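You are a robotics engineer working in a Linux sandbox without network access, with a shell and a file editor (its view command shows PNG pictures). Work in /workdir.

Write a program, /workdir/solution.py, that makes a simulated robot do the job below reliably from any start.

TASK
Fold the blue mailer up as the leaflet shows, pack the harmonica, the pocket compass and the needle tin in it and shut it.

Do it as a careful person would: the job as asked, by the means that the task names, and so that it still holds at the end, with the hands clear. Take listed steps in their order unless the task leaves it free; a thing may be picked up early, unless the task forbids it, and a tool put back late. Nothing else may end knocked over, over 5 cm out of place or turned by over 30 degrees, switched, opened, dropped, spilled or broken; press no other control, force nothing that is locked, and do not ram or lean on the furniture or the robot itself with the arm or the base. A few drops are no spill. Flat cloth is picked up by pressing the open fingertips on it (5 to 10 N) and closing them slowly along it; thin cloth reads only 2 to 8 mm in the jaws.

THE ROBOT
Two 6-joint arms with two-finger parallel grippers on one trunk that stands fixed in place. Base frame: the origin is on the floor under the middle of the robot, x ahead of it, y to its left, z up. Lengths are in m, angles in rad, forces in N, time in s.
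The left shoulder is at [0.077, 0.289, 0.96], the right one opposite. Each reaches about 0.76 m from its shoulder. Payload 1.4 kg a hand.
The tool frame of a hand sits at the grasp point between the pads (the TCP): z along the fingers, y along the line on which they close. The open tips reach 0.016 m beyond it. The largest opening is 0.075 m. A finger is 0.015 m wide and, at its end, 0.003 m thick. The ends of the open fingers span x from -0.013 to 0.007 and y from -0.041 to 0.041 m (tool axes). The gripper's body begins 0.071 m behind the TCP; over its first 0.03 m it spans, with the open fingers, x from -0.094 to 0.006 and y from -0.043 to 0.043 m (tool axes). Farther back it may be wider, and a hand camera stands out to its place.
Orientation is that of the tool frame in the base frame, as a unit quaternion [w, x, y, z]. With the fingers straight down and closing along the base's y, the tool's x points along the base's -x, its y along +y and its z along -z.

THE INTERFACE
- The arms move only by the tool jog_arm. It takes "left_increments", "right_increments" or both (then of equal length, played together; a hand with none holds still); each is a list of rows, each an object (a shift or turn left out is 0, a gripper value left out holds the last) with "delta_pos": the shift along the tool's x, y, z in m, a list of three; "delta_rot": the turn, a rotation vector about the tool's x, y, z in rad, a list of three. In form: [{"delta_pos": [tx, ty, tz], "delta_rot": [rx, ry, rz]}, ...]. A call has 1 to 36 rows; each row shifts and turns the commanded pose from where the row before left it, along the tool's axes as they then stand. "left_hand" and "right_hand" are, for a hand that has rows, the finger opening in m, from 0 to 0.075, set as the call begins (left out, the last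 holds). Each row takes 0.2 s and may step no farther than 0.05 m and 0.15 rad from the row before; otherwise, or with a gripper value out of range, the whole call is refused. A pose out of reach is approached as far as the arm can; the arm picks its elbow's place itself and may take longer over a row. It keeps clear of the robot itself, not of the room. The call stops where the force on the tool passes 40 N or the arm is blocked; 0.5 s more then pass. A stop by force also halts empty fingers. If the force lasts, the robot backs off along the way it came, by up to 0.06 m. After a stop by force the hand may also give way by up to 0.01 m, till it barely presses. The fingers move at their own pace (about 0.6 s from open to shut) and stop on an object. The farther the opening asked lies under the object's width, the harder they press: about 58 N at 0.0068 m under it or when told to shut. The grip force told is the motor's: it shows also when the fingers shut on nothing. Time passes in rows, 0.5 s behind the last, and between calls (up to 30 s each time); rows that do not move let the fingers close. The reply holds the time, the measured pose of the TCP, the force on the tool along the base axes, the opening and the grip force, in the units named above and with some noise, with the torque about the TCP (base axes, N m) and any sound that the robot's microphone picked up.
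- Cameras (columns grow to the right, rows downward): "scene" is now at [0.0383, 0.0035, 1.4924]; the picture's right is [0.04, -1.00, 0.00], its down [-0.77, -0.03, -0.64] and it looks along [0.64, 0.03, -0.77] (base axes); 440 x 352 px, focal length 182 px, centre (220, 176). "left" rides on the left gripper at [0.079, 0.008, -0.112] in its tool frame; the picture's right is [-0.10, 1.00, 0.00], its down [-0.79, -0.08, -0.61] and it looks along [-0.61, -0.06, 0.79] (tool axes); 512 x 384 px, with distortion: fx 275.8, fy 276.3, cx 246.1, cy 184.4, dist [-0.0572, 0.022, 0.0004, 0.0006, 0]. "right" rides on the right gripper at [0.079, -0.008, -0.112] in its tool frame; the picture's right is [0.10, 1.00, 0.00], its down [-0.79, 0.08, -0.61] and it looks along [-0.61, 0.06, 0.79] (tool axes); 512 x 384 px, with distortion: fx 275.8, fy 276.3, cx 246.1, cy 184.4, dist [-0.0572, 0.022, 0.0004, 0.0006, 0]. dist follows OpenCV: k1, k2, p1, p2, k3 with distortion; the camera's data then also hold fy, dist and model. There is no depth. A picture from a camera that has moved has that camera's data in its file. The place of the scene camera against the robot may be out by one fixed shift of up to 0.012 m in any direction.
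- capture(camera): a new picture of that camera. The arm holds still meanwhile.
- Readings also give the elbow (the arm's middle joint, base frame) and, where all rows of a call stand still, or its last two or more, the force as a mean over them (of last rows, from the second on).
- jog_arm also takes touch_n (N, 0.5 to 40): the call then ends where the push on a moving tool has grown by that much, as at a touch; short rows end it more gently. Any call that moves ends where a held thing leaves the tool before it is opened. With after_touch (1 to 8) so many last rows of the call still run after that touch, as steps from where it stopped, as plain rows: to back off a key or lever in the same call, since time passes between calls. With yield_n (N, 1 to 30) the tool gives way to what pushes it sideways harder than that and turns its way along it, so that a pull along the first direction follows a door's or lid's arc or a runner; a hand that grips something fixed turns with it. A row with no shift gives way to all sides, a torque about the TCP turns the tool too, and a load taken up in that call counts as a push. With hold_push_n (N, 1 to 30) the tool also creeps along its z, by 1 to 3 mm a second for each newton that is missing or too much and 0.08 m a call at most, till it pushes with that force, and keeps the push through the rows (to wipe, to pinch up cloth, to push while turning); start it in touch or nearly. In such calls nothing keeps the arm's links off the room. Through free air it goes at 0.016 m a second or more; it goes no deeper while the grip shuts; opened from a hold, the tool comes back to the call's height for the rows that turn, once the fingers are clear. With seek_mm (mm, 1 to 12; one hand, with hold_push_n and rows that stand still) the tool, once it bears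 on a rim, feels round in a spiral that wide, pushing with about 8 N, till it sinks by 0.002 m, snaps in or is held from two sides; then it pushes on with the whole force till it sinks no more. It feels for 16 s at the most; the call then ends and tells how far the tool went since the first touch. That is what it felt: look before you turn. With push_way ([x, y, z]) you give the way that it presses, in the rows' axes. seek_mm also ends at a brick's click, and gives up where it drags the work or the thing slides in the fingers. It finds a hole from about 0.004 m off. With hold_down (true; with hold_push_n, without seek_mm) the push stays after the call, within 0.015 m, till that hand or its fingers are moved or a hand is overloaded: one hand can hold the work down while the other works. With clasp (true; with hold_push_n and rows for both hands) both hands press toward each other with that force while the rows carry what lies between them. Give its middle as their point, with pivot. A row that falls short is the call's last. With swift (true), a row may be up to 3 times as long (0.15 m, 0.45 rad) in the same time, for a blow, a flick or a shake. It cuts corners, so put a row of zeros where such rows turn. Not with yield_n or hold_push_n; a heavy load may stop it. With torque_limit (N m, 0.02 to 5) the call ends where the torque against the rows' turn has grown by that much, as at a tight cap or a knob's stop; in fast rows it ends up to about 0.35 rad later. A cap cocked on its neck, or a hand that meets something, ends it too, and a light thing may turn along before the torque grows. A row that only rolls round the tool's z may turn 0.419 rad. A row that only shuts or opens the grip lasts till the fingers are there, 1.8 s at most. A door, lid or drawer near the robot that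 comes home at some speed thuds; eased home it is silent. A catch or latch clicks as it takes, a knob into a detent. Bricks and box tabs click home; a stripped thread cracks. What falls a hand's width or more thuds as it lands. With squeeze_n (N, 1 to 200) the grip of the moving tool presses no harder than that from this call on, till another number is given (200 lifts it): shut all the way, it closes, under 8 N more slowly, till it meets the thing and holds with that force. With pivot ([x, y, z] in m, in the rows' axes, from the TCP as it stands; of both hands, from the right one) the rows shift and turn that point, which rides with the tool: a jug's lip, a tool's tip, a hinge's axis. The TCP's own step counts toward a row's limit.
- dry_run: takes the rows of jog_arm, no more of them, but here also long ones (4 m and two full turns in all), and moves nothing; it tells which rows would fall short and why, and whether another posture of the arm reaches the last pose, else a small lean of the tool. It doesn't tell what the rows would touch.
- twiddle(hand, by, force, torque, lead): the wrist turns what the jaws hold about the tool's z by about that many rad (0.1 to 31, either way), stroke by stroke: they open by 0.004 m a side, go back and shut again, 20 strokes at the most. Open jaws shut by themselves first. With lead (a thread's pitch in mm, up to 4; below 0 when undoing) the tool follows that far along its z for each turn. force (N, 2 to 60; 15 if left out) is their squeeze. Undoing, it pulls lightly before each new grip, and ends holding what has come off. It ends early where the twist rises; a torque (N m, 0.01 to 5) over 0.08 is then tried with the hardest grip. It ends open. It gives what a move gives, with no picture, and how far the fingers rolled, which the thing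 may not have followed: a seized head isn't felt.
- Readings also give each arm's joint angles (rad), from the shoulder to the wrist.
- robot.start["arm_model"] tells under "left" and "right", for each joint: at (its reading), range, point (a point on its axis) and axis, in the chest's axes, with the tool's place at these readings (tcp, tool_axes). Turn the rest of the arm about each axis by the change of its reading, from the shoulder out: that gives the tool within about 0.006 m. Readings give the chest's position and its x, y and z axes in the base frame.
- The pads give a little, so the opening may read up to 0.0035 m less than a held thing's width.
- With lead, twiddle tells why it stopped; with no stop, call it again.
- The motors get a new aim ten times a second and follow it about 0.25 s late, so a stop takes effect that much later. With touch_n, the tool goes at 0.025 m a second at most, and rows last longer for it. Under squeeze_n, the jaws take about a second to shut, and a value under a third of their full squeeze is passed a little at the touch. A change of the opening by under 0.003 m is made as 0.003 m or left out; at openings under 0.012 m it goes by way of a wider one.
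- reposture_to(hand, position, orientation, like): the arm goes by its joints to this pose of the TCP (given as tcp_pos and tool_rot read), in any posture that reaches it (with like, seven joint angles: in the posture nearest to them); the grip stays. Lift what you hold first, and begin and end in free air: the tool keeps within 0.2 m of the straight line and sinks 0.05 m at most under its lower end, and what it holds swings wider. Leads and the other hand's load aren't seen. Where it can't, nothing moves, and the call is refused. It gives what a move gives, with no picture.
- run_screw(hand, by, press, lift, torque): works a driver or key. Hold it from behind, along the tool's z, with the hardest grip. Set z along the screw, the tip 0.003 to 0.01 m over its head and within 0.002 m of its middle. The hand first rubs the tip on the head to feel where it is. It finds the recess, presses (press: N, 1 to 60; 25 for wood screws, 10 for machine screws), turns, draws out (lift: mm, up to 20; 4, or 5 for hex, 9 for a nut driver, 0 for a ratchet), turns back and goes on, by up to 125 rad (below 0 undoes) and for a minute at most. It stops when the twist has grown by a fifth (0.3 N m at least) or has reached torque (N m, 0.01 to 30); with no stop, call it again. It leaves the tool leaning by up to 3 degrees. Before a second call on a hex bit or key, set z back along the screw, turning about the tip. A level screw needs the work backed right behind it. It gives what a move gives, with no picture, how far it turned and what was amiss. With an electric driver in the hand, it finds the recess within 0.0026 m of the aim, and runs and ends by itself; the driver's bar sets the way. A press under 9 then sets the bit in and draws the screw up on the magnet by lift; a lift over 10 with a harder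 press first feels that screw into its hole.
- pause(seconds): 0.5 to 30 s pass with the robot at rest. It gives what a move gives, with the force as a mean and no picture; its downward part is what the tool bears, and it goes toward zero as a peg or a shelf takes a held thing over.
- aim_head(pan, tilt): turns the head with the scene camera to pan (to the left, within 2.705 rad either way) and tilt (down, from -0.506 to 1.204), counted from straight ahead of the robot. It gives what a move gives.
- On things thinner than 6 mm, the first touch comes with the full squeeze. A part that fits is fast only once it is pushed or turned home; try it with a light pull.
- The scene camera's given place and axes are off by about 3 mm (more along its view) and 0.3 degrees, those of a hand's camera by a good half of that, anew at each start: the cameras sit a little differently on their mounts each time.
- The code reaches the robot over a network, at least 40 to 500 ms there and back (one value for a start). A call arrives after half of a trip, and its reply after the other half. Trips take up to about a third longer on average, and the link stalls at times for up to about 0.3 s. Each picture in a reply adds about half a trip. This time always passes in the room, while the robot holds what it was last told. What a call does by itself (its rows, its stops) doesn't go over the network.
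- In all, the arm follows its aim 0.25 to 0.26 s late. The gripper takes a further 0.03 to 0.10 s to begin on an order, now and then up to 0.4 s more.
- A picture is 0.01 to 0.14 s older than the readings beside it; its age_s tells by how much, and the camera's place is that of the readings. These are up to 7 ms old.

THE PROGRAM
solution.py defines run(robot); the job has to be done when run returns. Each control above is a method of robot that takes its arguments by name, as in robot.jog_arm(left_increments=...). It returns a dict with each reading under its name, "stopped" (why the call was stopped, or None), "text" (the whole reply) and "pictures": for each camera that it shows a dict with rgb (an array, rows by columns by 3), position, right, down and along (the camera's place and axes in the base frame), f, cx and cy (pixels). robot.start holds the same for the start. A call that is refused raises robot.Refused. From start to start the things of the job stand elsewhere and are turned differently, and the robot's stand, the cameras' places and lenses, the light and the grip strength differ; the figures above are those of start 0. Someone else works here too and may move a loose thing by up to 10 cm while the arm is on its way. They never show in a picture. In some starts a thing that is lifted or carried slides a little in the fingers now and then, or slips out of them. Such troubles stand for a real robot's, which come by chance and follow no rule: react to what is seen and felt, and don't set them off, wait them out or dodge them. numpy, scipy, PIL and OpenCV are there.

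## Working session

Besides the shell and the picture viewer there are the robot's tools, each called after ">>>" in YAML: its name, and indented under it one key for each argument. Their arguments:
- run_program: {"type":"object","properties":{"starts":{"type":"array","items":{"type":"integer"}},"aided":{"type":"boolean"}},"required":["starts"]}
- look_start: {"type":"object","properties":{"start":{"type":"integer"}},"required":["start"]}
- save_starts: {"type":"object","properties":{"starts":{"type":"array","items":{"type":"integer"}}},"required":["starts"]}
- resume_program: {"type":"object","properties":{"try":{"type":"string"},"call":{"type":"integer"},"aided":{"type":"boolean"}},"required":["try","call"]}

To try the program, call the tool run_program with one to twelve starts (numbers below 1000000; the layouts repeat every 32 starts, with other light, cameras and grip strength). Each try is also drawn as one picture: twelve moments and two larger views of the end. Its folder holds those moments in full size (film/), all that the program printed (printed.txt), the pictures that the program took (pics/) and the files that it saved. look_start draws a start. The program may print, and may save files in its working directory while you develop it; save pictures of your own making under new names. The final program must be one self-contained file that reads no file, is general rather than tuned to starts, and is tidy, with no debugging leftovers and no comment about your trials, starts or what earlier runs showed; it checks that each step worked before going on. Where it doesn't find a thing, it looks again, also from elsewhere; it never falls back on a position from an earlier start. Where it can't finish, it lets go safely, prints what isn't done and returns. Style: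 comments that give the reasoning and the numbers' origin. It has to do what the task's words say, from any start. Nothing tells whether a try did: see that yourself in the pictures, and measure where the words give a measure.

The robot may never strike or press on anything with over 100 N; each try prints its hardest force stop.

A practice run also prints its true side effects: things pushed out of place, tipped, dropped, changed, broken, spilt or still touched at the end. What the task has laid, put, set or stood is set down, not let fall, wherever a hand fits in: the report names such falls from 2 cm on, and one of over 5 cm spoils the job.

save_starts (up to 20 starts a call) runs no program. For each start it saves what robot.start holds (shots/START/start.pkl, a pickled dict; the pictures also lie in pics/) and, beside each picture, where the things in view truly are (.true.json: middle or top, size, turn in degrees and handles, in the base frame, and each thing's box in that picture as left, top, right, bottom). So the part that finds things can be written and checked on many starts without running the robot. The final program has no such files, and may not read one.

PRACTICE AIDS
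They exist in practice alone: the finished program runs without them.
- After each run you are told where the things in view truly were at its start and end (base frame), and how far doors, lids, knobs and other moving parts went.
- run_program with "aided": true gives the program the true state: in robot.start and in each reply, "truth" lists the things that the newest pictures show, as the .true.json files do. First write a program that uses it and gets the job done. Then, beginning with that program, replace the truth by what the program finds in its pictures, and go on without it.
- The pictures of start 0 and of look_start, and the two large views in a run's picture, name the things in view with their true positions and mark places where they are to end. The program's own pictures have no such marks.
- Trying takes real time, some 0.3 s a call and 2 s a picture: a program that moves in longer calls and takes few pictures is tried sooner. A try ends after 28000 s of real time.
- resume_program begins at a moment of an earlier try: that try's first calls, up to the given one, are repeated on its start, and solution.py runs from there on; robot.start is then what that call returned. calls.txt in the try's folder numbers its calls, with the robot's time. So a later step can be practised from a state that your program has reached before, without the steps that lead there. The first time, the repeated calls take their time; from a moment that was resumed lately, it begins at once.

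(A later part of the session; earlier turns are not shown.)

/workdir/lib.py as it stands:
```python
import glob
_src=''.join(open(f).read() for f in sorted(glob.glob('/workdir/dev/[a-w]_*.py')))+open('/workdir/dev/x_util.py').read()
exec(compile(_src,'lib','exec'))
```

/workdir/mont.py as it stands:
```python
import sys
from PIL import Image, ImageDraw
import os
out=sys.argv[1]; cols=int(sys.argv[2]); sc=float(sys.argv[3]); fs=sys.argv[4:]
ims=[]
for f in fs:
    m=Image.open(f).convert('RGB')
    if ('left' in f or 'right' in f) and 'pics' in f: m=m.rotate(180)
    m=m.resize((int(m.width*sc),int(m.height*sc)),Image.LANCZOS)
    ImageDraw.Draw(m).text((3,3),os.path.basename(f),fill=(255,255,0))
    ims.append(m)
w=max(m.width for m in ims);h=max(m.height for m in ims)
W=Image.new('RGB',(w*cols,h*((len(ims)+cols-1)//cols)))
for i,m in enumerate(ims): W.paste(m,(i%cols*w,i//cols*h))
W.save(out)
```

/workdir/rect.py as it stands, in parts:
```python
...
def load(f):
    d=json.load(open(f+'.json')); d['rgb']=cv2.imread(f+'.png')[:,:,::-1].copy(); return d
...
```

```bash
cd /workdir && for e in 1 2 3 4 5 7 8 11 12 14 15 16; do echo "#### e$e"; cat dev/e$e.py; done; cat plan.py off.py fm.sh last.sh
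```

```text
#### e1
def main(J):
    views=J.survey();M=J.box;B=J.body
    print('%.4f %.4f %.1f'%(M.x,M.y,M.yaw),ang('fw'))
    for a in B.arms: print(a.error*([57.3]*6+[1000]*3+[57.3]*3),J.eyes[a.hand].error*[1000,1000,1000,57,57,57],a.band.ravel()/DEG)
    print(J.head.error*[1000,1000,1000,57,57,57])
    print('marks',[len(v.miss) for v in views]);print('slack',np.sqrt(np.mean([v.slack**2 for v in views],0))*[1000,1000,1000,570,570,570])
    checkpoint(J,'survey')
    for a in B.arms:
        s=a.side;out=[];N=Mailer(0.42,M.y,0)
        for u,v,yaw,pitch,lean in[(0,0,-50,0,0),(0,0,-30,10,0),(0,0,0,10,35),(0,0,-70,35,0)]:
            rot=rot_x(-lean*s)@rot_z(yaw*s)@rot_y(-pitch)@DOWN
            B.follow(Way(a,(0,0,14)).swing(N.point((u,v,60)),rot),openings={a:0})
            B.follow(Way(a,(0,0,14)).to(N.point((u,v,10)),speed=.01));B.settle(a)
            B.follow(Way(a,(0,0,14)).to(N.point((u,v,3)),speed=.003).to(push=[0,0,-6],rows=3));B.rest(a)
            out.append(M.local(a.pose(tip=a.tip)[0])[2])
            B.follow(Way(a,(0,0,14)).to(push=[0,0,0]).to(N.point((u,v,80))))
        print(a.hand,'touch',np.array(out))
        J.aside(a)
#### e2
def stat(J,*n):
    T=tmailer(J.box);M=J.box
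    print('   est %.1f %.1f %.1f'%(M.x*1e3,M.y*1e3,M.yaw),' '.join('%s=%.1f'%(short(k),v) for k,v in M.folds.items() if abs(v)>3),'\n   tru %.0f %.0f %.0f'%(T.x*1e3,T.y*1e3,T.yaw),' '.join('%s=%.1f'%(short(k),v) for k,v in T.folds.items() if abs(v)>1))
def main(J):
    J.survey();checkpoint(J,'survey');stat(J)
    J.slide(Mailer(0.40,-0.04,90));J.aside(*J.arms);J.find_flat();stat(J)
    checkpoint(J,'placed')
#### e3
def main(J):
    L,R=J.arms
    J.hold(L,(-5,25))
    J.lift(R,'front wall',(-114.3,25),44,0.24)
    cheat(J,R);stat(J)
    J.unhold(L);J.aside(L,R)
    J.hold(R,(165,0),'lid')
    J.lift(L,'tuck flap',(271.2,0),44,0.2)
    J.unhold(R);J.aside(R);cheat(J,L);stat(J)
    checkpoint(J,'lifted')
    J.pinch(L,'tuck flap',(253,0));show(L,'pinched');J.look(L)
    J.bend(L,120,0.2);J.let_go(L);cheat(J,L);stat(J)
    for k in range(2): J.robot.pause(seconds=15);cheat(J,L);print(ang('tf','fw'))
#### e4
def guide(J,arm,states,ways,chunk=3,names=('bw','l','tf')):
    name,spot,rot=J.held
    for i in range(0,len(states),chunk):
        way=Way(arm,(0,0,14))
        for b in states[i:i+chunk]: way.to(b.point(spot,name),b.frame(name)[0]@rot)
        J.body.follow(way)
        for k in range(2):
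            W=np.array([np.r_[w,np.zeros(6-len(w))] for w in ways])
            arm.push=arm.push+0.8*arm.lacking(*ways)@W
            if np.linalg.norm(arm.push[:3])>16: print('too hard');return
            J.body.rest(arm,rows=2)
        J.look(arm);Q=b.frame()[0].T
        print([int(b.folds[n]) for n in CREASES if short(n) in names],ang(*names).split('|')[0],'push',Q@arm.push[:3],'%.2f'%(Q@arm.push[3:])[1],'lag',Q@arm.lag()[:3]*1e3)
    J.box=states[-1]
def main(J):
    L,R=J.arms;B=J.body;name='tuck flap';panel=PANELS[name]
    J.hold(R,(-20,0),force=18,brace=0)
    J.pinch(L,name,(253,0),opening=0.024,least=36)
    box=J.box;ways=[box.way((1,0,0)),UP,np.r_[0,0,0,box.way((0,1,0))]]
    def path(*keys,n=6):
        out=[]
        for a,b in zip(keys,keys[1:]):
            for s in np.arange(1,n+1)/n:
                v=np.array(a)*(1-s)+np.array(b)*s;out.append(box.folded({'back wall':v[0],'lid':v[1],name:v[2]}))
        return out
    guide(J,L,path((0,0,36),(30,0,30),(60,-30,30),(100,-70,30),(130,-90,30),(150,-100,30)),ways)
    J.robot.pause(seconds=10);J.look(None)
    guide(J,L,path((150,-100,30),(90,-55,25)),ways)
    J.let_go(L);J.look(None);cheat(J,L);stat(J)
#### e5
def main(J):
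    L,R=J.arms;B=J.body;name='tuck flap';N=('bw','l','tf')
    J.hold(R,(-20,0),force=21,brace=0,lean=40)
    J.pinch(L,name,(253,0),opening=0.024,least=36,pitch=22)
    box=J.box;_,spot,rot=J.held
    def st(b,T): 
        return b.point(spot,name),b.frame(name)[0]@rot,b.way((T,0,0),'lid'),[b.way(UP,'lid'),np.r_[0,0,0,b.way((0,1,0))]]
    chain=('back wall','lid',name)
    e=J.steer(L,(0,0,14),[st(b,1) for b in between(box,chain,(0,0,36),(15,8,14),(80,8,7),step=4)],watch=watcher(J,L,N,3))
    J.robot.pause(seconds=5)
    J.steer(L,(0,0,14),[st(b,0) for b in between(box,chain,(80,8,7),(45,2,17),step=4)],extra=e)
    J.let_go(L);J.look(None);cheat(J,L);stat(J)
    checkpoint(J,'chain')
    box=J.box;name='back wall';tip=(3,0,14)
    def st(a):
        b=box.folded({name:a});n=b.way(UP,name)
        return b.point((104,0,-2),name),J.hand(L,90-np.clip(a-45,33,80),10),n*np.clip((a-box.folds[name])/4,0,5),np.eye(3)
    p,rot,_,_=st(box.folds[name]-28)
    B.follow(Way(L,tip).to(p+box.way((0.2,0,0.1)),rot).to(p+box.way((0.13,0,0.0)),speed=0.02).to(p,speed=0.01),openings={L:0})
    B.settle(L,within=2*MM)
    e=J.steer(L,tip,[st(a) for a in np.arange(box.folds[name]-25,150,4)],watch=watcher(J,L,N,2))
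    J.look(None);J.robot.pause(seconds=10)
    J.steer(L,tip,[st(a) for a in np.arange(148,80,-5)],extra=e)
    J.look(None);cheat(J,L);stat(J)
    checkpoint(J,'back')
#### e7
def main(J):
    L,R=J.arms;B=J.body;N=('fw','bw','l','lfe','lbe');box=J.box
    B.follow(Way(L).by(np.array([-0.03,0.08,0.1])),Way(R).by(np.array([0,-0.1,0.0])))
    B.follow(Way(L,(0,0,14)).swing(box.point((200,170,150)),J.hand(L,10,15)).to(box.point((0,165,130)),J.hand(L,2,25)))
    J.hold(L,(15,70),force=18,brace=2,lean=2,pitch=28,via=box.way((-0.012,0.05,0.1)))
    cheat(J,L);stat(J)
    J.tilt_up(R,'front wall',(-99,-22),146,seconds=15,watch=watcher(J,R,N,3))
    cheat(J,R);stat(J)
    B.follow(Way(L,L.tip/MM).by(-L.lag()[:3]*(1,1,0),push=np.zeros(3),rows=3).by(box.way((-0.01,0.02,0.11)),speed=0.015))
    cheat(J,None,L);stat(J)
    checkpoint(J,'front')
#### e8
def main(J):
    L,R=J.arms;B=J.body
    J.look(L);J.box=tmailer(J.box);stat(J)
    B.follow(Way(R).by(np.array([0,-0.1,0.1])))
    J.aside(R)
    J.pinch_front(L);cheat(J,L);stat(J);show(L,'pinched',J.box)
    J.move_to(L,Mailer(0.42,0.05,0));cheat(J,None,L);stat(J);show(L,'turned',J.box)
    J.press_down(L,12);cheat(J,None,L);stat(J);show(L,'pressed',J.box)
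    checkpoint(J,'turned')
    J.box=tmailer(J.box)
    J.push_ear(R,'right front ear',watch=watcher(J,R,('fw','bw','rfe','rbe'),3));cheat(J,R);stat(J)
    J.push_ear(R,'right back ear',watch=watcher(J,R,('fw','bw','rfe','rbe'),3));cheat(J,R,None);stat(J)
    checkpoint(J,'ears')
#### e11
def main(J):
    L,R=J.arms;B=J.body
    J.look(L);J.box=tmailer(J.box)
    N=('fw','bw','rfe','rbe')
    J.push_ear(R,'right front ear',140);cheat(J,R);stat(J)
    J.push_ear(R,'right back ear',138,watch=watcher(J,R,N,3));cheat(J,R,None);stat(J)
    J.let_go(L);J.aside(L);cheat(J,None);stat(J)
    J.pinch_front(R);J.press_down(R,12);cheat(J,R);stat(J)
    N=('fw','bw','lfe','lbe')
    J.push_ear(L,'left front ear',140);cheat(J,L);stat(J)
    J.push_ear(L,'left back ear',138,watch=watcher(J,L,N,3));cheat(J,L,None);stat(J)
    J.let_go(R);J.aside(R);cheat(J,None);stat(J)
    checkpoint(J,'ears')
    J.pinch_ear(L);J.press_down(L,12);cheat(J,L,None);stat(J)
    checkpoint(J,'held')
#### e12
def main(J):
    L,R=J.arms;B=J.body;N=('fw','bw','rfe','rbe','row','rwt','riw')
    J.roll_box(L,5);J.look(None);print(ang(*N));show(L,'rolled',J.box)
    def down():
        J.look(R);print('under',ang(*N))
        J.roll_box(L,0);J.press_down(L,12);J.look(R);print('down',ang(*N))
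    J.tilt_up(R,'right outer wall',(0,-203),88,pitch=15,seconds=5,height=0.006,under_way=down)
    cheat(J,R);stat(J);J.box=tmailer(J.box)
    checkpoint(J,'outer')
    J.roll_in(R,watch=watcher(J,R,N,2))
    checkpoint(J,'squeezed')
    B.rest(R,rows=3,opening=0.03);B.follow(Way(R).by(np.array([-0.04,0,0.08]),speed=0.012))
    cheat(J,R,None);stat(J)
    checkpoint(J,'side')
#### e14
def main(J):
    L,R=J.arms;B=J.body;N=('fw','bw','row','rwt','riw')
    print(J.roll_in(R,watch=watcher(J,R,N,6)))
    J.let_go(L);B.follow(Way(L).by(np.array([-0.03,0.08,0.06])));cheat(J,L,None);stat(J)
    J.box=tmailer(J.box)
    J.pinch_side(R)
    J.move_to(R,Mailer(0.42,0.0,0));cheat(J,None);stat(J)
    checkpoint(J,'one')
    N=('fw','bw','low','lwt','liw')
    J.roll_box(R,5)
    def down():
        J.roll_box(R,0);J.press_down(R,12)
    J.tilt_up(L,'left outer wall',(0,203),88,pitch=15,seconds=0,height=0.006,under_way=down)
    cheat(J,L);stat(J);J.box=tmailer(J.box)
    print(J.roll_in(L,watch=watcher(J,L,N,6)))
    cheat(J,L,None);stat(J)
    checkpoint(J,'two')
#### e15
def main(J):
    L,R=J.arms;B=J.body;box=J.box
    def w(t,A=R): J.look(A);print(t,ang(*N).split('|')[0],'at',box.local(A.pose(tip=A.tip)[0]),'F',A.force,'gap %.1f'%(A.gap*1e3))
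    N=('fw','bw','row','rwt','riw')
    w('start')
    B.follow(Way(R,(2,0,15)).to(push=-15*UP,rows=3));w('down 15')
    for s in (10,7,4,2):
        B.rest(R,rows=3,opening=0,squeeze_n=s);w('sq %d'%s)
    B.follow(Way(R,(2,0,15)).by(-R.lag()[:3],push=np.zeros(3),rows=3));w('0')
    B.rest(R,rows=3,opening=0,squeeze_n=200);w('full')
    N=('fw','bw','low','lwt','liw')
    J.look(L);box=J.box=tmailer(J.box)
    tip=(2,0,15);p=box.point((0,83,67));rot=J.hand(L,0,28)
    B.follow(Way(L,tip).to(p+0.02*UP,rot),openings={L:0});B.settle(L)
    B.follow(Way(L,tip).to(p,speed=0.005));w('touch',L)
    for f in (4,8,14):
        B.follow(Way(L,tip).to(push=-f*UP,rows=3));w('press %d'%f,L)
    B.follow(Way(L,tip).to(push=np.zeros(3),rows=3).by(0.05*UP));w('off',L)
    cheat(J,L,None);stat(J)
    checkpoint(J,'two')
#### e16
def main(J):
    L,R=J.arms;B=J.body
    B.follow(Way(R,(2,0,15)).by(-R.lag()[:3]+0.003*UP,push=np.zeros(3),rows=3))
    B.rest(R,rows=2,opening=0.03);w=Way(R);B.follow(w.by(-0.1*w.rot[:,2]),Way(L).by(np.array([0,0.15,0])))
    J.look(None);J.box=tmailer(J.box);stat(J)
    J.pinch_side(R);J.move_to(R,Mailer(0.42,0.0,0));J.press_down(R,12);cheat(J,None);stat(J)
    N=('fw','bw','low','lwt','liw')
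    print(J.roll_in(L,watch=watcher(J,L,N,2)))
    cheat(J,L,None);stat(J)
    checkpoint(J,'two')
exec(open('/workdir/off.py').read())
import itertools
def ori(arm,box,lean=0,pitch=0,spin=0,yaw=0):
    return rot_z(box.yaw)@rot_z(-yaw*arm.side)@rot_x(-lean*arm.side)@rot_y(-pitch)@rot_z(-spin*arm.side)@DOWN
def room(balls,box,names=PANELS):
    out={}
    for name in names:
        local=box.local(balls[:,:3],name);o=PANELS[name].outline[:,:2];a=o;b=np.roll(o,-1,0);p=local[:,None,:2]
        t=np.clip(((p-a)*(b-a)).sum(2)/((b-a)**2).sum(1),0,1);d=np.linalg.norm(p-a-t[...,None]*(b-a),axis=2).min(1)
        cr=(b-a)[:,0]*(p-a)[...,1]-(b-a)[:,1]*(p-a)[...,0]
        ins=((a[:,1]>p[...,1])!=(b[:,1]>p[...,1]))&((cr>0)==(b[:,1]>a[:,1]))
        d[ins.sum(1)%2==1]=0
        out[name]=np.hypot(d,np.maximum(np.abs(local[:,2]-1.5)-1.5,0))-balls[:,3]/MM
    return out
TIPB=[0,1,16,17]
def check(arm,box,pos,rot,tip,opening,work=(),other=None,tipb=TIPB):
    """clearances in mm"""
    m,q=marg(arm,pos,rot,tip)
    b=arm.balls(q,opening*MM);r=room(b,box);out={}
    for n,g in r.items():
        g=g.copy()
        if n in work: g[tipb]=99
        out[short(n)]=g.min()
    t=(b[:,2]-b[:,3]-TABLE)/MM;t[tipb]=99
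    out['table']=t.min();out['joint']=m
    if other is not None: out['other']=room_between(b,other)/MM
    return out
def worst(outs,k=4):
    w={n:min(o[n] for o in outs) for n in outs[0]}
    return ' '.join('%s=%.0f'%(n,w[n]) for n in sorted(w,key=w.get)[:k])
exec(open('/workdir/lib.py').read())
import pickle
START=pickle.load(open('/workdir/shots/24/start.pkl','rb'))
class FR: start=START
J=Job(FR());L,R=J.arms
def marg(arm,pos,rot,tip=(0,0,14)):
    q,miss=arm.chain.posture(pos-rot@np.array(tip)*MM,rot)
    if miss>2*MM: return -miss/MM,q
    return np.minimum(q-arm.chain.low,arm.chain.high-q).min()/DEG,q
#!/bin/bash
# usage: fm.sh cols scale indices... : montage of the last run's film frames
cd /workdir; d=$(ls -d runs/* | sort -V | tail -1); c=$1; s=$2; shift 2; f=(); all=($(ls $d/film/*)); for i in "$@"; do f+=(${all[$i]}); done; python3 mont.py v/a.png $c $s ${f[@]}
#!/bin/bash
# usage: last.sh [first] [last] [cols] [scale]
cd /workdir; d=$(ls -d runs/* | sort -V | tail -1); echo $d; python3 mont.py v/a.png ${3:-4} ${4:-0.9} $(ls $d/pics/*png | sed -n ${1:-4},${2:-40}p)
```

```bash
cd /workdir && ls runs/050_start24 runs/050_start24/pics | head -80; ls v; cat lib.py; tail -30 runs/050_start24/printed.txt; cat shots/24/pics/000_scene.true.json | head -150
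```

```text
runs/050_start24:
calls.txt
film
film.png
log.txt
pics
printed.txt
solution.py
state_one.txt
state_two.txt

runs/050_start24/pics:
544_right.json
544_right.png
555_right.json
555_right.png
562_right.json
562_right.png
569_right.json
569_right.png
580_right.json
580_right.png
589_left.json
589_left.png
590_scene.json
590_scene.png
605_scene.json
605_scene.png
636_left.json
636_left.png
647_left.json
647_left.png
654_left.json
654_left.png
661_left.json
661_left.png
673_left.json
673_left.png
679_left.json
679_left.png
680_scene.json
680_scene.png
a.png
b.png
cal2.pkl
scenes.png
x.pkl
x2.pkl
import glob
_src=''.join(open(f).read() for f in sorted(glob.glob('/workdir/dev/[a-w]_*.py')))+open('/workdir/dev/x_util.py').read()
exec(compile(_src,'lib','exec'))
11 fw=85.0 bw=89.3 row=86.8 rwt=2.8 riw=2.2  at [ -2 -96 111] push [-0.   0.2  0.8] lag [-3 -2 -3]
23 fw=85.0 bw=89.3 row=90.4 rwt=61.8 riw=12.6  at [ -4 -51  80] push [ 0.   1.6 -2.1] lag [-1  2  1]
35 fw=85.0 bw=89.3 row=90.3 rwt=96.7 riw=30.1  at [ -5 -41  38] push [ 0.  -0.6 -2.1] lag [0 0 1]
8 fw=85.0 bw=89.3 row=89.8 rwt=74.6 riw=105.6  at [ -8 -83  29] push [  0.   0. -13.] lag [3 1 3]
   >> 757.9 heard: click
True
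   est 441.0 48.0 8.0 fw=88.1 bw=89.1 tf=16.8 lfe=84.8 lbe=78.2 rfe=89.4 rbe=89.4 row=89.6 rwt=80.4 riw=98.8 
   tru 440 51 9 fw=88.1 bw=89.1 tf=16.8 lfe=84.8 lbe=78.2 rfe=89.4 rbe=89.4 row=89.6 rwt=80.4 riw=98.8
   est 420.0 0.0 0.0 fw=88.3 bw=89.1 tf=16.8 lfe=84.8 lbe=78.2 rfe=89.5 rbe=89.5 row=89.7 rwt=80.8 riw=99.6 
   tru 422 0 0 fw=88.3 bw=89.1 tf=16.8 lfe=84.8 lbe=78.2 rfe=89.5 rbe=89.5 row=89.7 rwt=80.8 riw=99.6
== checkpoint one call 542 t None
   est 420.0 0.0 0.0 fw=88.5 bw=88.2 tf=16.8 lfe=84.8 lbe=78.2 low=56.3 rfe=89.5 rbe=89.5 row=89.9 rwt=81.1 riw=99.3 
   tru 423 1 -1 fw=88.5 bw=88.2 tf=16.8 lfe=84.8 lbe=78.2 low=56.3 lwt=1.1 liw=1.1 rfe=89.5 rbe=89.5 row=89.9 rwt=81.1 riw=99.3
11 fw=88.5 bw=88.2 low=86.2 lwt=3.4 liw=2.6  at [ -5  96 109] push [0.  0.6 1.3] lag [ 0  1 -1]
23 fw=88.5 bw=88.2 low=90.4 lwt=59.8 liw=12.9  at [-1 50 81] push [-0.  -0.7 -0.8] lag [-4 -2  0]
35 fw=88.5 bw=88.3 low=90.4 lwt=99.7 liw=22.7  at [ 0 40 39] push [-0.   0.7 -0.1] lag [-5  1 -1]
   >> 861.3 stopped in row 3 (left hand): the held thing left the tool; the commanded pose is now the measured one
8 fw=88.6 bw=88.3 low=89.8 lwt=76.1 liw=104.2  at [-4 84 28] push [  0.   0. -13.] lag [-1 -2  4]
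   >> 871.4 heard: click
True
   est 423.0 1.0 -1.0 fw=88.7 bw=88.5 tf=16.8 lfe=89.4 lbe=89.4 low=89.6 lwt=80.8 liw=98.5 rfe=89.8 rbe=89.8 row=90.3 rwt=81.6 riw=98.8 
   tru 424 1 -1 fw=88.7 bw=88.5 tf=16.8 lfe=89.4 lbe=89.4 low=89.6 lwt=80.8 liw=98.5 rfe=89.8 rbe=89.8 row=90.3 rwt=81.6 riw=98.8
== checkpoint two call 615 t None
{"time_s": 0.0, "things": [{"name": "blue mailer", "centre": [0.516, 0.025, 0.741], "size": [0.176, 0.103, 0.003], "yaw": 5.0, "tilt": 0, "foot_top_z": [0.74, 0.743], "box": [209, 160, 232, 191]}, {"name": "harmonica", "centre": [0.409, -0.269, 0.748], "size": [0.1, 0.027, 0.017], "yaw": -166.0, "tilt": 0, "foot_top_z": [0.74, 0.757], "box": [278, 189, 291, 206]}, {"name": "blue mailer inside", "top": [0.515, 0.029, 0.743], "size": [0.132, 0.076], "yaw": 5.0}, {"name": "pocket compass", "centre": [0.431, -0.373, 0.748], "size": [0.048, 0.054, 0.016], "yaw": -74.0, "tilt": 0, "foot_top_z": [0.74, 0.756], "box": [299, 187, 311, 198]}, {"name": "needle tin", "centre": [0.592, 0.411, 0.748], "size": [0.048, 0.036, 0.016], "yaw": -175.0, "tilt": 0, "foot_top_z": [0.74, 0.756], "box": [142, 157, 151, 164]}, {"name": "blue mailer left front ear", "centre": [0.416, -0.067, 0.741], "handles": [[0.399, -0.065, 0.741]], "moves": "turns", "axis": [-0.09, 1.0, 0.0], "pivot": [0.439, -0.067, 0.741], "now": -0.0, "shut_open": [90.0, 0.0], "box": [233, 189, 245, 199]}, {"name": "blue mailer left inner wall", "centre": [0.328, 0.007, 0.741], "handles": [[0.304, 0.005, 0.741]], "moves": "turns", "axis": [-0.09, 1.0, 0.0], "pivot": [0.358, 0.01, 0.741], "now": -0.0, "shut_open": [90.0, 0.0], "box": [211, 204, 233, 218]}, {"name": "blue mailer left wall top", "centre": [0.362, 0.01, 0.741], "moves": "turns", "axis": [-0.09, 1.0, 0.0], "pivot": [0.365, 0.01, 0.741],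 "now": -0.0, "shut_open": [90.0, 0.0], "box": [211, 202, 233, 205]}, {"name": "blue mailer left outer wall", "centre": [0.396, 0.013, 0.741], "moves": "turns", "axis": [-0.09, 1.0, 0.0], "pivot": [0.428, 0.016, 0.741], "now": -0.0, "shut_open": [90.0, 0.0], "box": [210, 190, 234, 204]}, {"name": "blue mailer front wall", "centre": [0.524, -0.058, 0.741], "moves": "turns", "axis": [-1.0, -0.09, 0.0], "pivot": [0.521, -0.027, 0.741], "now": 0.0, "shut_open": [90.0, 0.0], "box": [229, 160, 244, 190]}, {"name": "blue mailer left back ear", "centre": [0.401, 0.096, 0.741], "handles": [[0.385, 0.09, 0.741]], "moves": "turns", "axis": [-0.09, 1.0, 0.0], "pivot": [0.423, 0.1, 0.741], "now": 0.0, "shut_open": [90.0, 0.0], "box": [197, 190, 210, 200]}, {"name": "blue mailer left lid wing", "centre": [0.401, 0.179, 0.741], "handles": [[0.377, 0.186, 0.741]], "moves": "turns", "axis": [-0.09, 1.0, 0.0], "pivot": [0.424, 0.179, 0.741], "now": 0.0, "shut_open": [90.0, 0.0], "box": [177, 190, 196, 201]}, {"name": "blue mailer back wall", "centre": [0.508, 0.107, 0.741], "moves": "turns", "axis": [1.0, 0.09, 0.0], "pivot": [0.511, 0.076, 0.741], "now": -0.0, "shut_open": [90.0, 0.0], "box": [196, 176, 210, 191]}, {"name": "blue mailer lid", "centre": [0.5, 0.188, 0.741], "moves": "turns", "axis": [1.0, 0.09, 0.0], "pivot": [0.505, 0.139, 0.741], "now": -0.0, "shut_open": [90.0, 0.0]}, {"name": "blue mailer right front ear", "centre": [0.63, -0.047, 0.741], "handles": [[0.647, -0.041, 0.741]], "moves": "turns", "axis": [0.09, -1.0, 0.0], "pivot": [0.608, -0.051, 0.741], "now": -0.0, "shut_open": [90.0, 0.0], "box": [229, 153, 240, 161]}, {"name": "blue mailer tuck flap", "centre": [0.493, 0.266, 0.741], "handles": [[0.491, 0.286, 0.741]], "moves": "turns", "axis": [1.0, 0.09, 0.0], "pivot":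 [0.496, 0.238, 0.741], "now": -0.0, "shut_open": [90.0, 0.0]}]}
```

```bash
cd /workdir && python3 - <<'E'
import json,glob
seen={}
for f in glob.glob('shots/*/pics/*.true.json'):
    for t in json.load(open(f))['things']:
        if 'shut_open' in t: seen.setdefault(t['name'],t['shut_open'])
        else: seen.setdefault(t['name'],list(t))
for k,v in seen.items(): print(k,v)
E
ls pics | head -30; ls old | head -50
```

```text
blue mailer ['name', 'centre', 'size', 'yaw', 'tilt', 'foot_top_z', 'box']
harmonica ['name', 'centre', 'size', 'yaw', 'tilt', 'foot_top_z']
blue mailer inside ['name', 'top', 'size', 'yaw']
pocket compass ['name', 'centre', 'size', 'yaw', 'tilt', 'foot_top_z', 'box']
needle tin ['name', 'centre', 'size', 'yaw', 'tilt', 'foot_top_z', 'box']
blue mailer left front ear [90.0, 0.0]
blue mailer front wall [90.0, 0.0]
blue mailer left outer wall [90.0, 0.0]
blue mailer left wall top [90.0, 0.0]
blue mailer left inner wall [90.0, 0.0]
blue mailer right front ear [90.0, 0.0]
blue mailer left back ear [90.0, 0.0]
blue mailer back wall [90.0, 0.0]
blue mailer right outer wall [90.0, 0.0]
blue mailer right inner wall [90.0, 0.0]
blue mailer right wall top [90.0, 0.0]
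blue mailer left lid wing [90.0, 0.0]
blue mailer right back ear [90.0, 0.0]
blue mailer lid [90.0, 0.0]
blue mailer tuck flap [90.0, 0.0]
copper shield can ['name', 'centre', 'size', 'yaw', 'tilt', 'foot_top_z', 'box']
blue mailer right lid wing [90.0, 0.0]
silvered amplifier tube ['name', 'centre', 'size', 'yaw', 'tilt', 'foot_top_z', 'box']
amber detector tube ['name', 'centre', 'size', 'yaw', 'tilt', 'foot_top_z', 'box']
dev1
dev2
```

View /workdir/runs/050_start24/film.png

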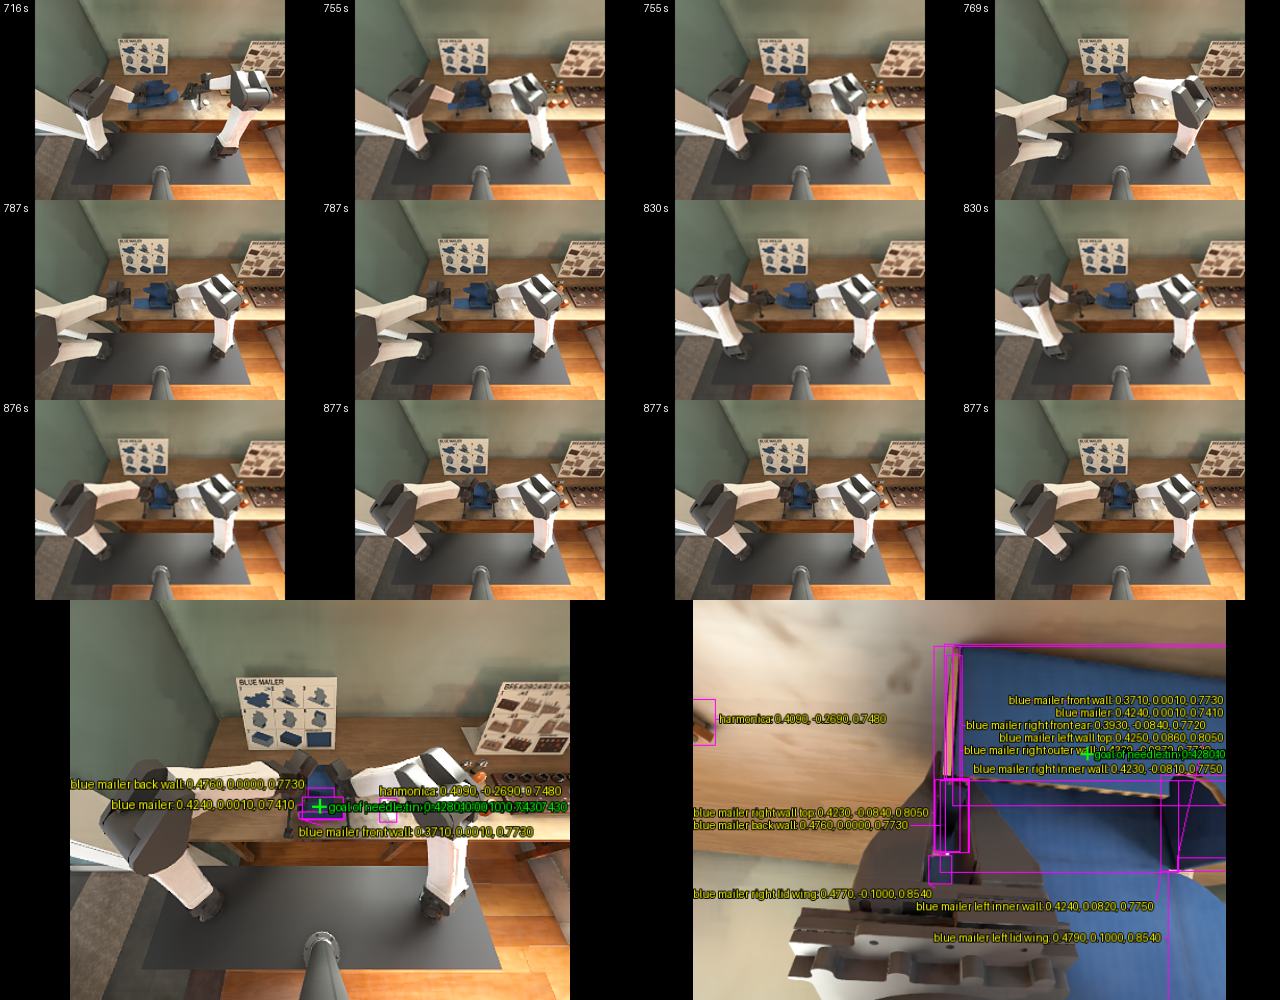

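```bash
cd /workdir && cat tab.py && python3 tab.py; ls shots
```

```text
import json,pickle,sys,glob,numpy as np
from PIL import Image
N=sorted(int(p.split('/')[1]) for p in glob.glob('shots/*'))
for n in N:
    th={}
    for c in ['scene','left','right']:
        for t in json.load(open(f'shots/{n}/pics/000_{c}.true.json'))['things']: th[t['name']]=t
    s=pickle.load(open(f'shots/{n}/start.pkl','rb'))
    print(n,'L',s['left_tcp_pos'],'R',s['right_tcp_pos'],s['head pan, tilt'],s['chest position'])
    for k,t in th.items():
        if k=='blue mailer' or not k.startswith('blue mailer'): print('    ',k,t.get('centre'),t.get('size'),t.get('yaw'))
ims=[Image.open(f'shots/{n}/pics/000_scene.png') for n in N[:16]]
W=Image.new('RGB',(440*4,352*4))
for i,m in enumerate(ims): W.paste(m,(i%4*440,i//4*352))
W.save('v/scenes.png')
0 L [0.3217, 0.0921, 0.95] R [0.2503, -0.4761, 1.0179] [0.042, 0.88] [0.0001, -0.0001, 0.9601]
     blue mailer [0.397, 0.024, 0.741] [0.176, 0.103, 0.003] -75.0
     harmonica [0.457, -0.278, 0.748] [0.1, 0.027, 0.017] -58.0
     pocket compass [0.553, -0.219, 0.748] [0.048, 0.054, 0.016] 12.0
     needle tin [0.441, 0.24, 0.748] [0.048, 0.036, 0.016] -14.0
     copper shield can [0.405, -0.57, 0.773] [0.049, 0.049, 0.066] -90.0
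1 L [0.2879, 0.1691, 1.0206] R [0.319, -0.0922, 0.9512] [0.161, 1.107] [-0.0, 0.0001, 0.9599]
     blue mailer [0.46, 0.112, 0.741] [0.176, 0.103, 0.003] -35.0
     harmonica [0.298, -0.165, 0.748] [0.1, 0.027, 0.017] -158.0
     pocket compass [0.421, -0.272, 0.748] [0.048, 0.054, 0.016] 25.0
     needle tin [0.307, 0.453, 0.748] [0.048, 0.036, 0.016] 146.0
2 L [0.3409, 0.2009, 0.9511] R [0.3672, -0.4579, 0.9519] [0.136, 1.03] [-0.0002, 0.0, 0.9601]
     blue mailer [0.453, 0.195, 0.741] [0.176, 0.103, 0.003] -161.0
     harmonica [0.585, -0.193, 0.748] [0.1, 0.027, 0.017] -74.0
     pocket compass [0.447, -0.135, 0.748] [0.048, 0.054, 0.016] 41.0
     needle tin [0.533, 0.422, 0.748] [0.048, 0.036, 0.016] 115.0
     copper shield can [0.355, -0.61, 0.773] [0.049, 0.049, 0.066] -90.0
     silvered amplifier tube [0.543, -0.499, 0.79] [0.038, 0.038, 0.09] -90.0
     amber detector tube [0.477, -0.598, 0.79] [0.038, 0.038, 0.09] -90.0
3 L [0.3449, 0.1934, 0.9726] R [0.2553, -0.0904, 1.0103] [0.11, 1.068] [0.0001, 0.0001, 0.96]
     blue mailer [0.475, 0.105, 0.741] [0.176, 0.103, 0.003] -94.0
     harmonica [0.5, -0.221, 0.748] [0.1, 0.027, 0.017] -31.0
     pocket compass [0.356, -0.31, 0.748] [0.048, 0.054, 0.016] 62.0
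     needle tin [0.379, 0.451, 0.748] [0.048, 0.036, 0.016] 154.0
4 L [0.3222, 0.0901, 0.9501] R [0.3254, -0.2605, 0.9498] [-0.082, 1.093] [0.0001, 0.0001, 0.96]
     blue mailer [0.323, -0.031, 0.741] [0.176, 0.103, 0.003] -105.0
     harmonica [0.415, -0.311, 0.748] [0.1, 0.027, 0.017] -53.0
     pocket compass [0.562, -0.34, 0.748] [0.048, 0.054, 0.016] -72.0
     needle tin [0.265, 0.284, 0.748] [0.048, 0.036, 0.016] 21.0
5 L [0.3071, 0.1319, 0.952] R [0.2923, -0.1613, 1.0096] [0.126, 1.061] [-0.0001, -0.0001, 0.9602]
     blue mailer [0.454, -0.012, 0.741] [0.176, 0.103, 0.003] -37.0
     harmonica [0.422, -0.254, 0.748] [0.1, 0.027, 0.017] 62.0
     pocket compass [0.555, -0.207, 0.748] [0.048, 0.054, 0.016] -112.0
     needle tin [0.378, 0.35, 0.748] [0.048, 0.036, 0.016] 15.0
6 L [0.3221, 0.0795, 0.9532] R [0.334, -0.2084, 0.9507] [-0.094, 1.047] [-0.0001, 0.0001, 0.9599]
     blue mailer [0.488, -0.032, 0.741] [0.176, 0.103, 0.003] -156.0
     harmonica [0.371, -0.204, 0.748] [0.1, 0.027, 0.017] 18.0
     pocket compass [0.561, -0.352, 0.748] [0.048, 0.054, 0.016] -64.0
     needle tin [0.396, 0.155, 0.748] [0.048, 0.036, 0.016] -142.0
7 L [0.318, 0.094, 0.9509] R [0.3187, -0.2319, 0.9497] [-0.19, 1.066] [0.0001, 0.0001, 0.9602]
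     blue mailer [0.348, -0.014, 0.741] [0.176, 0.103, 0.003] -104.0
     harmonica [0.426, -0.325, 0.748] [0.1, 0.027, 0.017] 121.0
     pocket compass [0.546, -0.238, 0.748] [0.048, 0.054, 0.016] -8.0
     needle tin [0.523, 0.148, 0.748] [0.048, 0.036, 0.016] 46.0
8 L [0.3585, 0.1621, 0.9505] R [0.3115, -0.1123, 0.9507] [0.051, 1.042] [0.0001, -0.0, 0.9599]
     blue mailer [0.359, 0.073, 0.741] [0.176, 0.103, 0.003] -116.0
     harmonica [0.427, -0.227, 0.748] [0.1, 0.027, 0.017] 0.0
     pocket compass [0.369, -0.34, 0.748] [0.048, 0.054, 0.016] 133.0
     needle tin [0.305, 0.317, 0.748] [0.048, 0.036, 0.016] -153.0
9 L [0.2876, 0.1688, 1.0115] R [0.2562, -0.0851, 1.0005] [0.182, 1.114] [-0.0001, -0.0001, 0.96]
     blue mailer [0.376, 0.114, 0.741] [0.176, 0.103, 0.003] -56.0
     harmonica [0.458, -0.251, 0.748] [0.1, 0.027, 0.017] -102.0
     pocket compass [0.449, -0.14, 0.748] [0.048, 0.054, 0.016] -20.0
     needle tin [0.356, 0.363, 0.748] [0.048, 0.036, 0.016] -154.0
10 L [0.3355, 0.2098, 0.9498] R [0.2534, -0.0978, 1.0158] [0.052, 1.122] [-0.0, 0.0, 0.9601]
     blue mailer [0.415, 0.092, 0.741] [0.176, 0.103, 0.003] -70.0
     harmonica [0.272, -0.144, 0.748] [0.1, 0.027, 0.017] -65.0
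     pocket compass [0.431, -0.195, 0.748] [0.048, 0.054, 0.016] -89.0
     needle tin [0.492, 0.34, 0.748] [0.048, 0.036, 0.016] -174.0
11 L [0.3094, 0.1181, 0.9502] R [0.3685, -0.2147, 0.9495] [-0.286, 0.908] [-0.0002, 0.0001, 0.96]
     blue mailer [0.398, 0.012, 0.741] [0.176, 0.103, 0.003] -60.0
     harmonica [0.365, -0.355, 0.748] [0.1, 0.027, 0.017] 167.0
     pocket compass [0.509, -0.278, 0.748] [0.048, 0.054, 0.016] 79.0
     needle tin [0.494, 0.296, 0.748] [0.048, 0.036, 0.016] -158.0
12 L [0.323, 0.0913, 0.9508] R [0.3038, -0.1337, 0.9987] [-0.033, 0.935] [-0.0, 0.0, 0.9602]
     blue mailer [0.476, -0.004, 0.741] [0.176, 0.103, 0.003] -138.0
     harmonica [0.5, -0.299, 0.748] [0.1, 0.027, 0.017] 115.0
     pocket compass [0.403, -0.316, 0.748] [0.048, 0.054, 0.016] -62.0
     needle tin [0.422, 0.386, 0.748] [0.048, 0.036, 0.016] 76.0
13 L [0.2876, 0.1706, 1.013] R [0.3106, -0.1208, 0.9506] [0.045, 1.04] [0.0001, 0.0001, 0.96]
     blue mailer [0.469, 0.072, 0.741] [0.176, 0.103, 0.003] -18.0
     harmonica [0.422, -0.323, 0.748] [0.1, 0.027, 0.017] 170.0
     pocket compass [0.459, -0.174, 0.748] [0.048, 0.054, 0.016] 68.0
     needle tin [0.533, 0.516, 0.748] [0.048, 0.036, 0.016] 133.0
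14 L [0.3638, 0.2342, 0.9507] R [0.314, -0.1059, 0.9518] [0.161, 1.023] [-0.0, 0.0001, 0.9601]
     blue mailer [0.486, 0.125, 0.741] [0.176, 0.103, 0.003] -118.0
     harmonica [0.476, -0.245, 0.748] [0.1, 0.027, 0.017] -156.0
     pocket compass [0.612, -0.134, 0.748] [0.048, 0.054, 0.016] 122.0
     needle tin [0.476, 0.37, 0.748] [0.048, 0.036, 0.016] -9.0
15 L [0.3213, 0.0807, 0.9522] R [0.2958, -0.2624, 1.025] [-0.332, 1.098] [-0.0001, 0.0002, 0.9598]
     blue mailer [0.447, -0.031, 0.741] [0.176, 0.103, 0.003] 114.0
     harmonica [0.502, -0.357, 0.748] [0.1, 0.027, 0.017] 116.0
     pocket compass [0.395, -0.366, 0.748] [0.048, 0.054, 0.016] -18.0
     needle tin [0.592, 0.126, 0.748] [0.048, 0.036, 0.016] 149.0
16 L [0.3094, 0.2453, 1.008] R [0.2688, -0.0204, 0.9516] [0.182, 1.08] [-0.0002, -0.0002, 0.9602]
     blue mailer [0.473, 0.192, 0.741] [0.176, 0.103, 0.003] 62.0
     harmonica [0.329, -0.192, 0.748] [0.1, 0.027, 0.017] -104.0
     pocket compass [0.464, -0.249, 0.748] [0.048, 0.054, 0.016] 54.0
     needle tin [0.355, 0.456, 0.748] [0.048, 0.036, 0.016] 107.0
17 L [0.313, 0.1105, 0.9782] R [0.2985, -0.1473, 1.0205] [-0.222, 1.059] [0.0001, -0.0001, 0.96]
     blue mailer [0.385, 0.02, 0.741] [0.176, 0.103, 0.003] -74.0
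     harmonica [0.52, -0.406, 0.748] [0.1, 0.027, 0.017] -142.0
     pocket compass [0.562, -0.167, 0.748] [0.048, 0.054, 0.016] 180.0
     needle tin [0.43, 0.261, 0.748] [0.048, 0.036, 0.016] -25.0
18 L [0.2642, 0.0686, 0.9789] R [0.3358, -0.2041, 0.9498] [0.035, 0.986] [0.0002, 0.0001, 0.9599]
     blue mailer [0.459, 0.013, 0.741] [0.176, 0.103, 0.003] -111.0
     harmonica [0.429, -0.288, 0.748] [0.1, 0.027, 0.017] 62.0
     pocket compass [0.643, -0.358, 0.748] [0.048, 0.054, 0.016] -127.0
     needle tin [0.447, 0.347, 0.748] [0.048, 0.036, 0.016] -131.0
19 L [0.346, 0.1904, 0.9511] R [0.319, -0.0934, 0.9517] [-0.007, 1.108] [0.0, -0.0, 0.9599]
     blue mailer [0.413, 0.085, 0.741] [0.176, 0.103, 0.003] -124.0
     harmonica [0.311, -0.19, 0.748] [0.1, 0.027, 0.017] 82.0
     pocket compass [0.374, -0.354, 0.748] [0.048, 0.054, 0.016] 139.0
     needle tin [0.313, 0.383, 0.748] [0.048, 0.036, 0.016] 140.0
20 L [0.3572, 0.1655, 0.9511] R [0.3127, -0.1095, 0.951] [0.14, 1.08] [0.0002, -0.0001, 0.9602]
     blue mailer [0.447, 0.061, 0.741] [0.176, 0.103, 0.003] -82.0
     harmonica [0.338, -0.141, 0.748] [0.1, 0.027, 0.017] -89.0
     pocket compass [0.554, -0.285, 0.748] [0.048, 0.054, 0.016] -116.0
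     needle tin [0.442, 0.428, 0.748] [0.048, 0.036, 0.016] 111.0
21 L [0.2679, 0.058, 0.9742] R [0.3384, -0.2001, 0.9716] [-0.241, 1.11] [-0.0001, -0.0002, 0.96]
     blue mailer [0.371, -0.004, 0.741] [0.176, 0.103, 0.003] -118.0
     harmonica [0.414, -0.341, 0.748] [0.1, 0.027, 0.017] 87.0
     pocket compass [0.494, -0.255, 0.748] [0.048, 0.054, 0.016] 155.0
     needle tin [0.316, 0.22, 0.748] [0.048, 0.036, 0.016] -66.0
22 L [0.2927, 0.158, 0.9985] R [0.3281, -0.5197, 0.9539] [0.003, 0.955] [0.0, -0.0001, 0.9601]
     blue mailer [0.545, 0.051, 0.741] [0.176, 0.103, 0.003] 40.0
     harmonica [0.507, -0.228, 0.748] [0.1, 0.027, 0.017] 153.0
     pocket compass [0.629, -0.239, 0.748] [0.048, 0.054, 0.016] 42.0
     needle tin [0.386, 0.346, 0.748] [0.048, 0.036, 0.016] 67.0
     copper shield can [0.455, -0.66, 0.773] [0.049, 0.049, 0.066] -90.0
     silvered amplifier tube [0.643, -0.549, 0.79] [0.038, 0.038, 0.09] -90.0
     amber detector tube [0.577, -0.648, 0.79] [0.038, 0.038, 0.09] -90.0
23 L [0.2725, -0.0022, 0.952] R [0.2897, -0.2673, 0.9856] [-0.19, 1.0] [-0.0, -0.0, 0.9601]
     blue mailer [0.472, -0.164, 0.741] [0.176, 0.103, 0.003] -62.0
     harmonica [0.391, -0.386, 0.748] [0.1, 0.027, 0.017] -86.0
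     pocket compass [0.485, -0.433, 0.748] [0.048, 0.054, 0.016] -15.0
     needle tin [0.584, 0.294, 0.748] [0.048, 0.036, 0.016] 96.0
24 L [0.2489, 0.1064, 1.0142] R [0.3099, -0.1169, 0.9513] [0.033, 1.004] [-0.0, 0.0, 0.9601]
     blue mailer [0.516, 0.025, 0.741] [0.176, 0.103, 0.003] 5.0
     harmonica [0.409, -0.269, 0.748] [0.1, 0.027, 0.017] -166.0
     pocket compass [0.431, -0.373, 0.748] [0.048, 0.054, 0.016] -74.0
     needle tin [0.592, 0.411, 0.748] [0.048, 0.036, 0.016] -175.0
25 L [0.267, 0.0591, 1.0042] R [0.2931, -0.2639, 1.0079] [-0.103, 0.951] [-0.0, 0.0, 0.96]
     blue mailer [0.454, -0.143, 0.741] [0.176, 0.103, 0.003] -103.0
     harmonica [0.742, -0.288, 0.748] [0.1, 0.027, 0.017] -75.0
     pocket compass [0.579, -0.334, 0.748] [0.048, 0.054, 0.016] -155.0
     needle tin [0.483, 0.146, 0.748] [0.048, 0.036, 0.016] 78.0
26 L [0.3252, 0.0808, 0.9501] R [0.2341, -0.4919, 0.9989] [-0.162, 1.131] [0.0001, -0.0001, 0.9602]
     blue mailer [0.319, -0.001, 0.741] [0.176, 0.103, 0.003] -107.0
     harmonica [0.417, -0.311, 0.748] [0.1, 0.027, 0.017] -56.0
     pocket compass [0.513, -0.225, 0.748] [0.048, 0.054, 0.016] 54.0
     needle tin [0.251, 0.203, 0.748] [0.048, 0.036, 0.016] -41.0
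     copper shield can [0.305, -0.62, 0.773] [0.049, 0.049, 0.066] -90.0
27 L [0.2661, 0.0501, 0.9528] R [0.3522, -0.2451, 0.9794] [-0.028, 1.047] [-0.0001, -0.0001, 0.9602]
     blue mailer [0.366, -0.03, 0.741] [0.176, 0.103, 0.003] -98.0
     harmonica [0.444, -0.217, 0.748] [0.1, 0.027, 0.017] 4.0
     pocket compass [0.555, -0.28, 0.748] [0.048, 0.054, 0.016] -152.0
     needle tin [0.38, 0.274, 0.748] [0.048, 0.036, 0.016] 84.0
28 L [0.268, 0.0546, 0.9512] R [0.3764, -0.2085, 0.9512] [-0.216, 1.068] [0.0001, -0.0, 0.96]
     blue mailer [0.519, 0.011, 0.741] [0.176, 0.103, 0.003] 83.0
     harmonica [0.355, -0.327, 0.748] [0.1, 0.027, 0.017] -129.0
     pocket compass [0.52, -0.293, 0.748] [0.048, 0.054, 0.016] -138.0
     needle tin [0.358, 0.244, 0.748] [0.048, 0.036, 0.016] 135.0
29 L [0.2487, 0.1095, 1.0183] R [0.307, -0.124, 0.9721] [0.03, 1.049] [0.0, -0.0001, 0.9598]
     blue mailer [0.443, 0.099, 0.741] [0.176, 0.103, 0.003] -130.0
     harmonica [0.403, -0.124, 0.748] [0.1, 0.027, 0.017] -30.0
     pocket compass [0.377, -0.277, 0.748] [0.048, 0.054, 0.016] 119.0
     needle tin [0.457, 0.321, 0.748] [0.048, 0.036, 0.016] -63.0
30 L [0.3211, 0.0891, 0.9509] R [0.3435, -0.2758, 0.9496] [-0.154, 1.018] [0.0001, -0.0, 0.9599]
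     blue mailer [0.475, -0.051, 0.741] [0.176, 0.103, 0.003] -101.0
     harmonica [0.522, -0.274, 0.748] [0.1, 0.027, 0.017] 100.0
     pocket compass [0.364, -0.402, 0.748] [0.048, 0.054, 0.016] -140.0
     needle tin [0.598, 0.272, 0.748] [0.048, 0.036, 0.016] 118.0
31 L [0.2837, 0.1756, 1.0125] R [0.3178, -0.0925, 0.9516] [0.134, 1.157] [0.0, -0.0, 0.9602]
     blue mailer [0.4, 0.094, 0.741] [0.176, 0.103, 0.003] -42.0
     harmonica [0.25, -0.186, 0.748] [0.1, 0.027, 0.017] 60.0
     pocket compass [0.405, -0.268, 0.748] [0.048, 0.054, 0.016] 145.0
     needle tin [0.352, 0.325, 0.748] [0.048, 0.036, 0.016] 23.0
0
1
10
11
12
13
14
15
16
17
18
19
2
20
21
22
23
24
25
26
27
28
29
3
30
31
4
5
6
7
8
9
```

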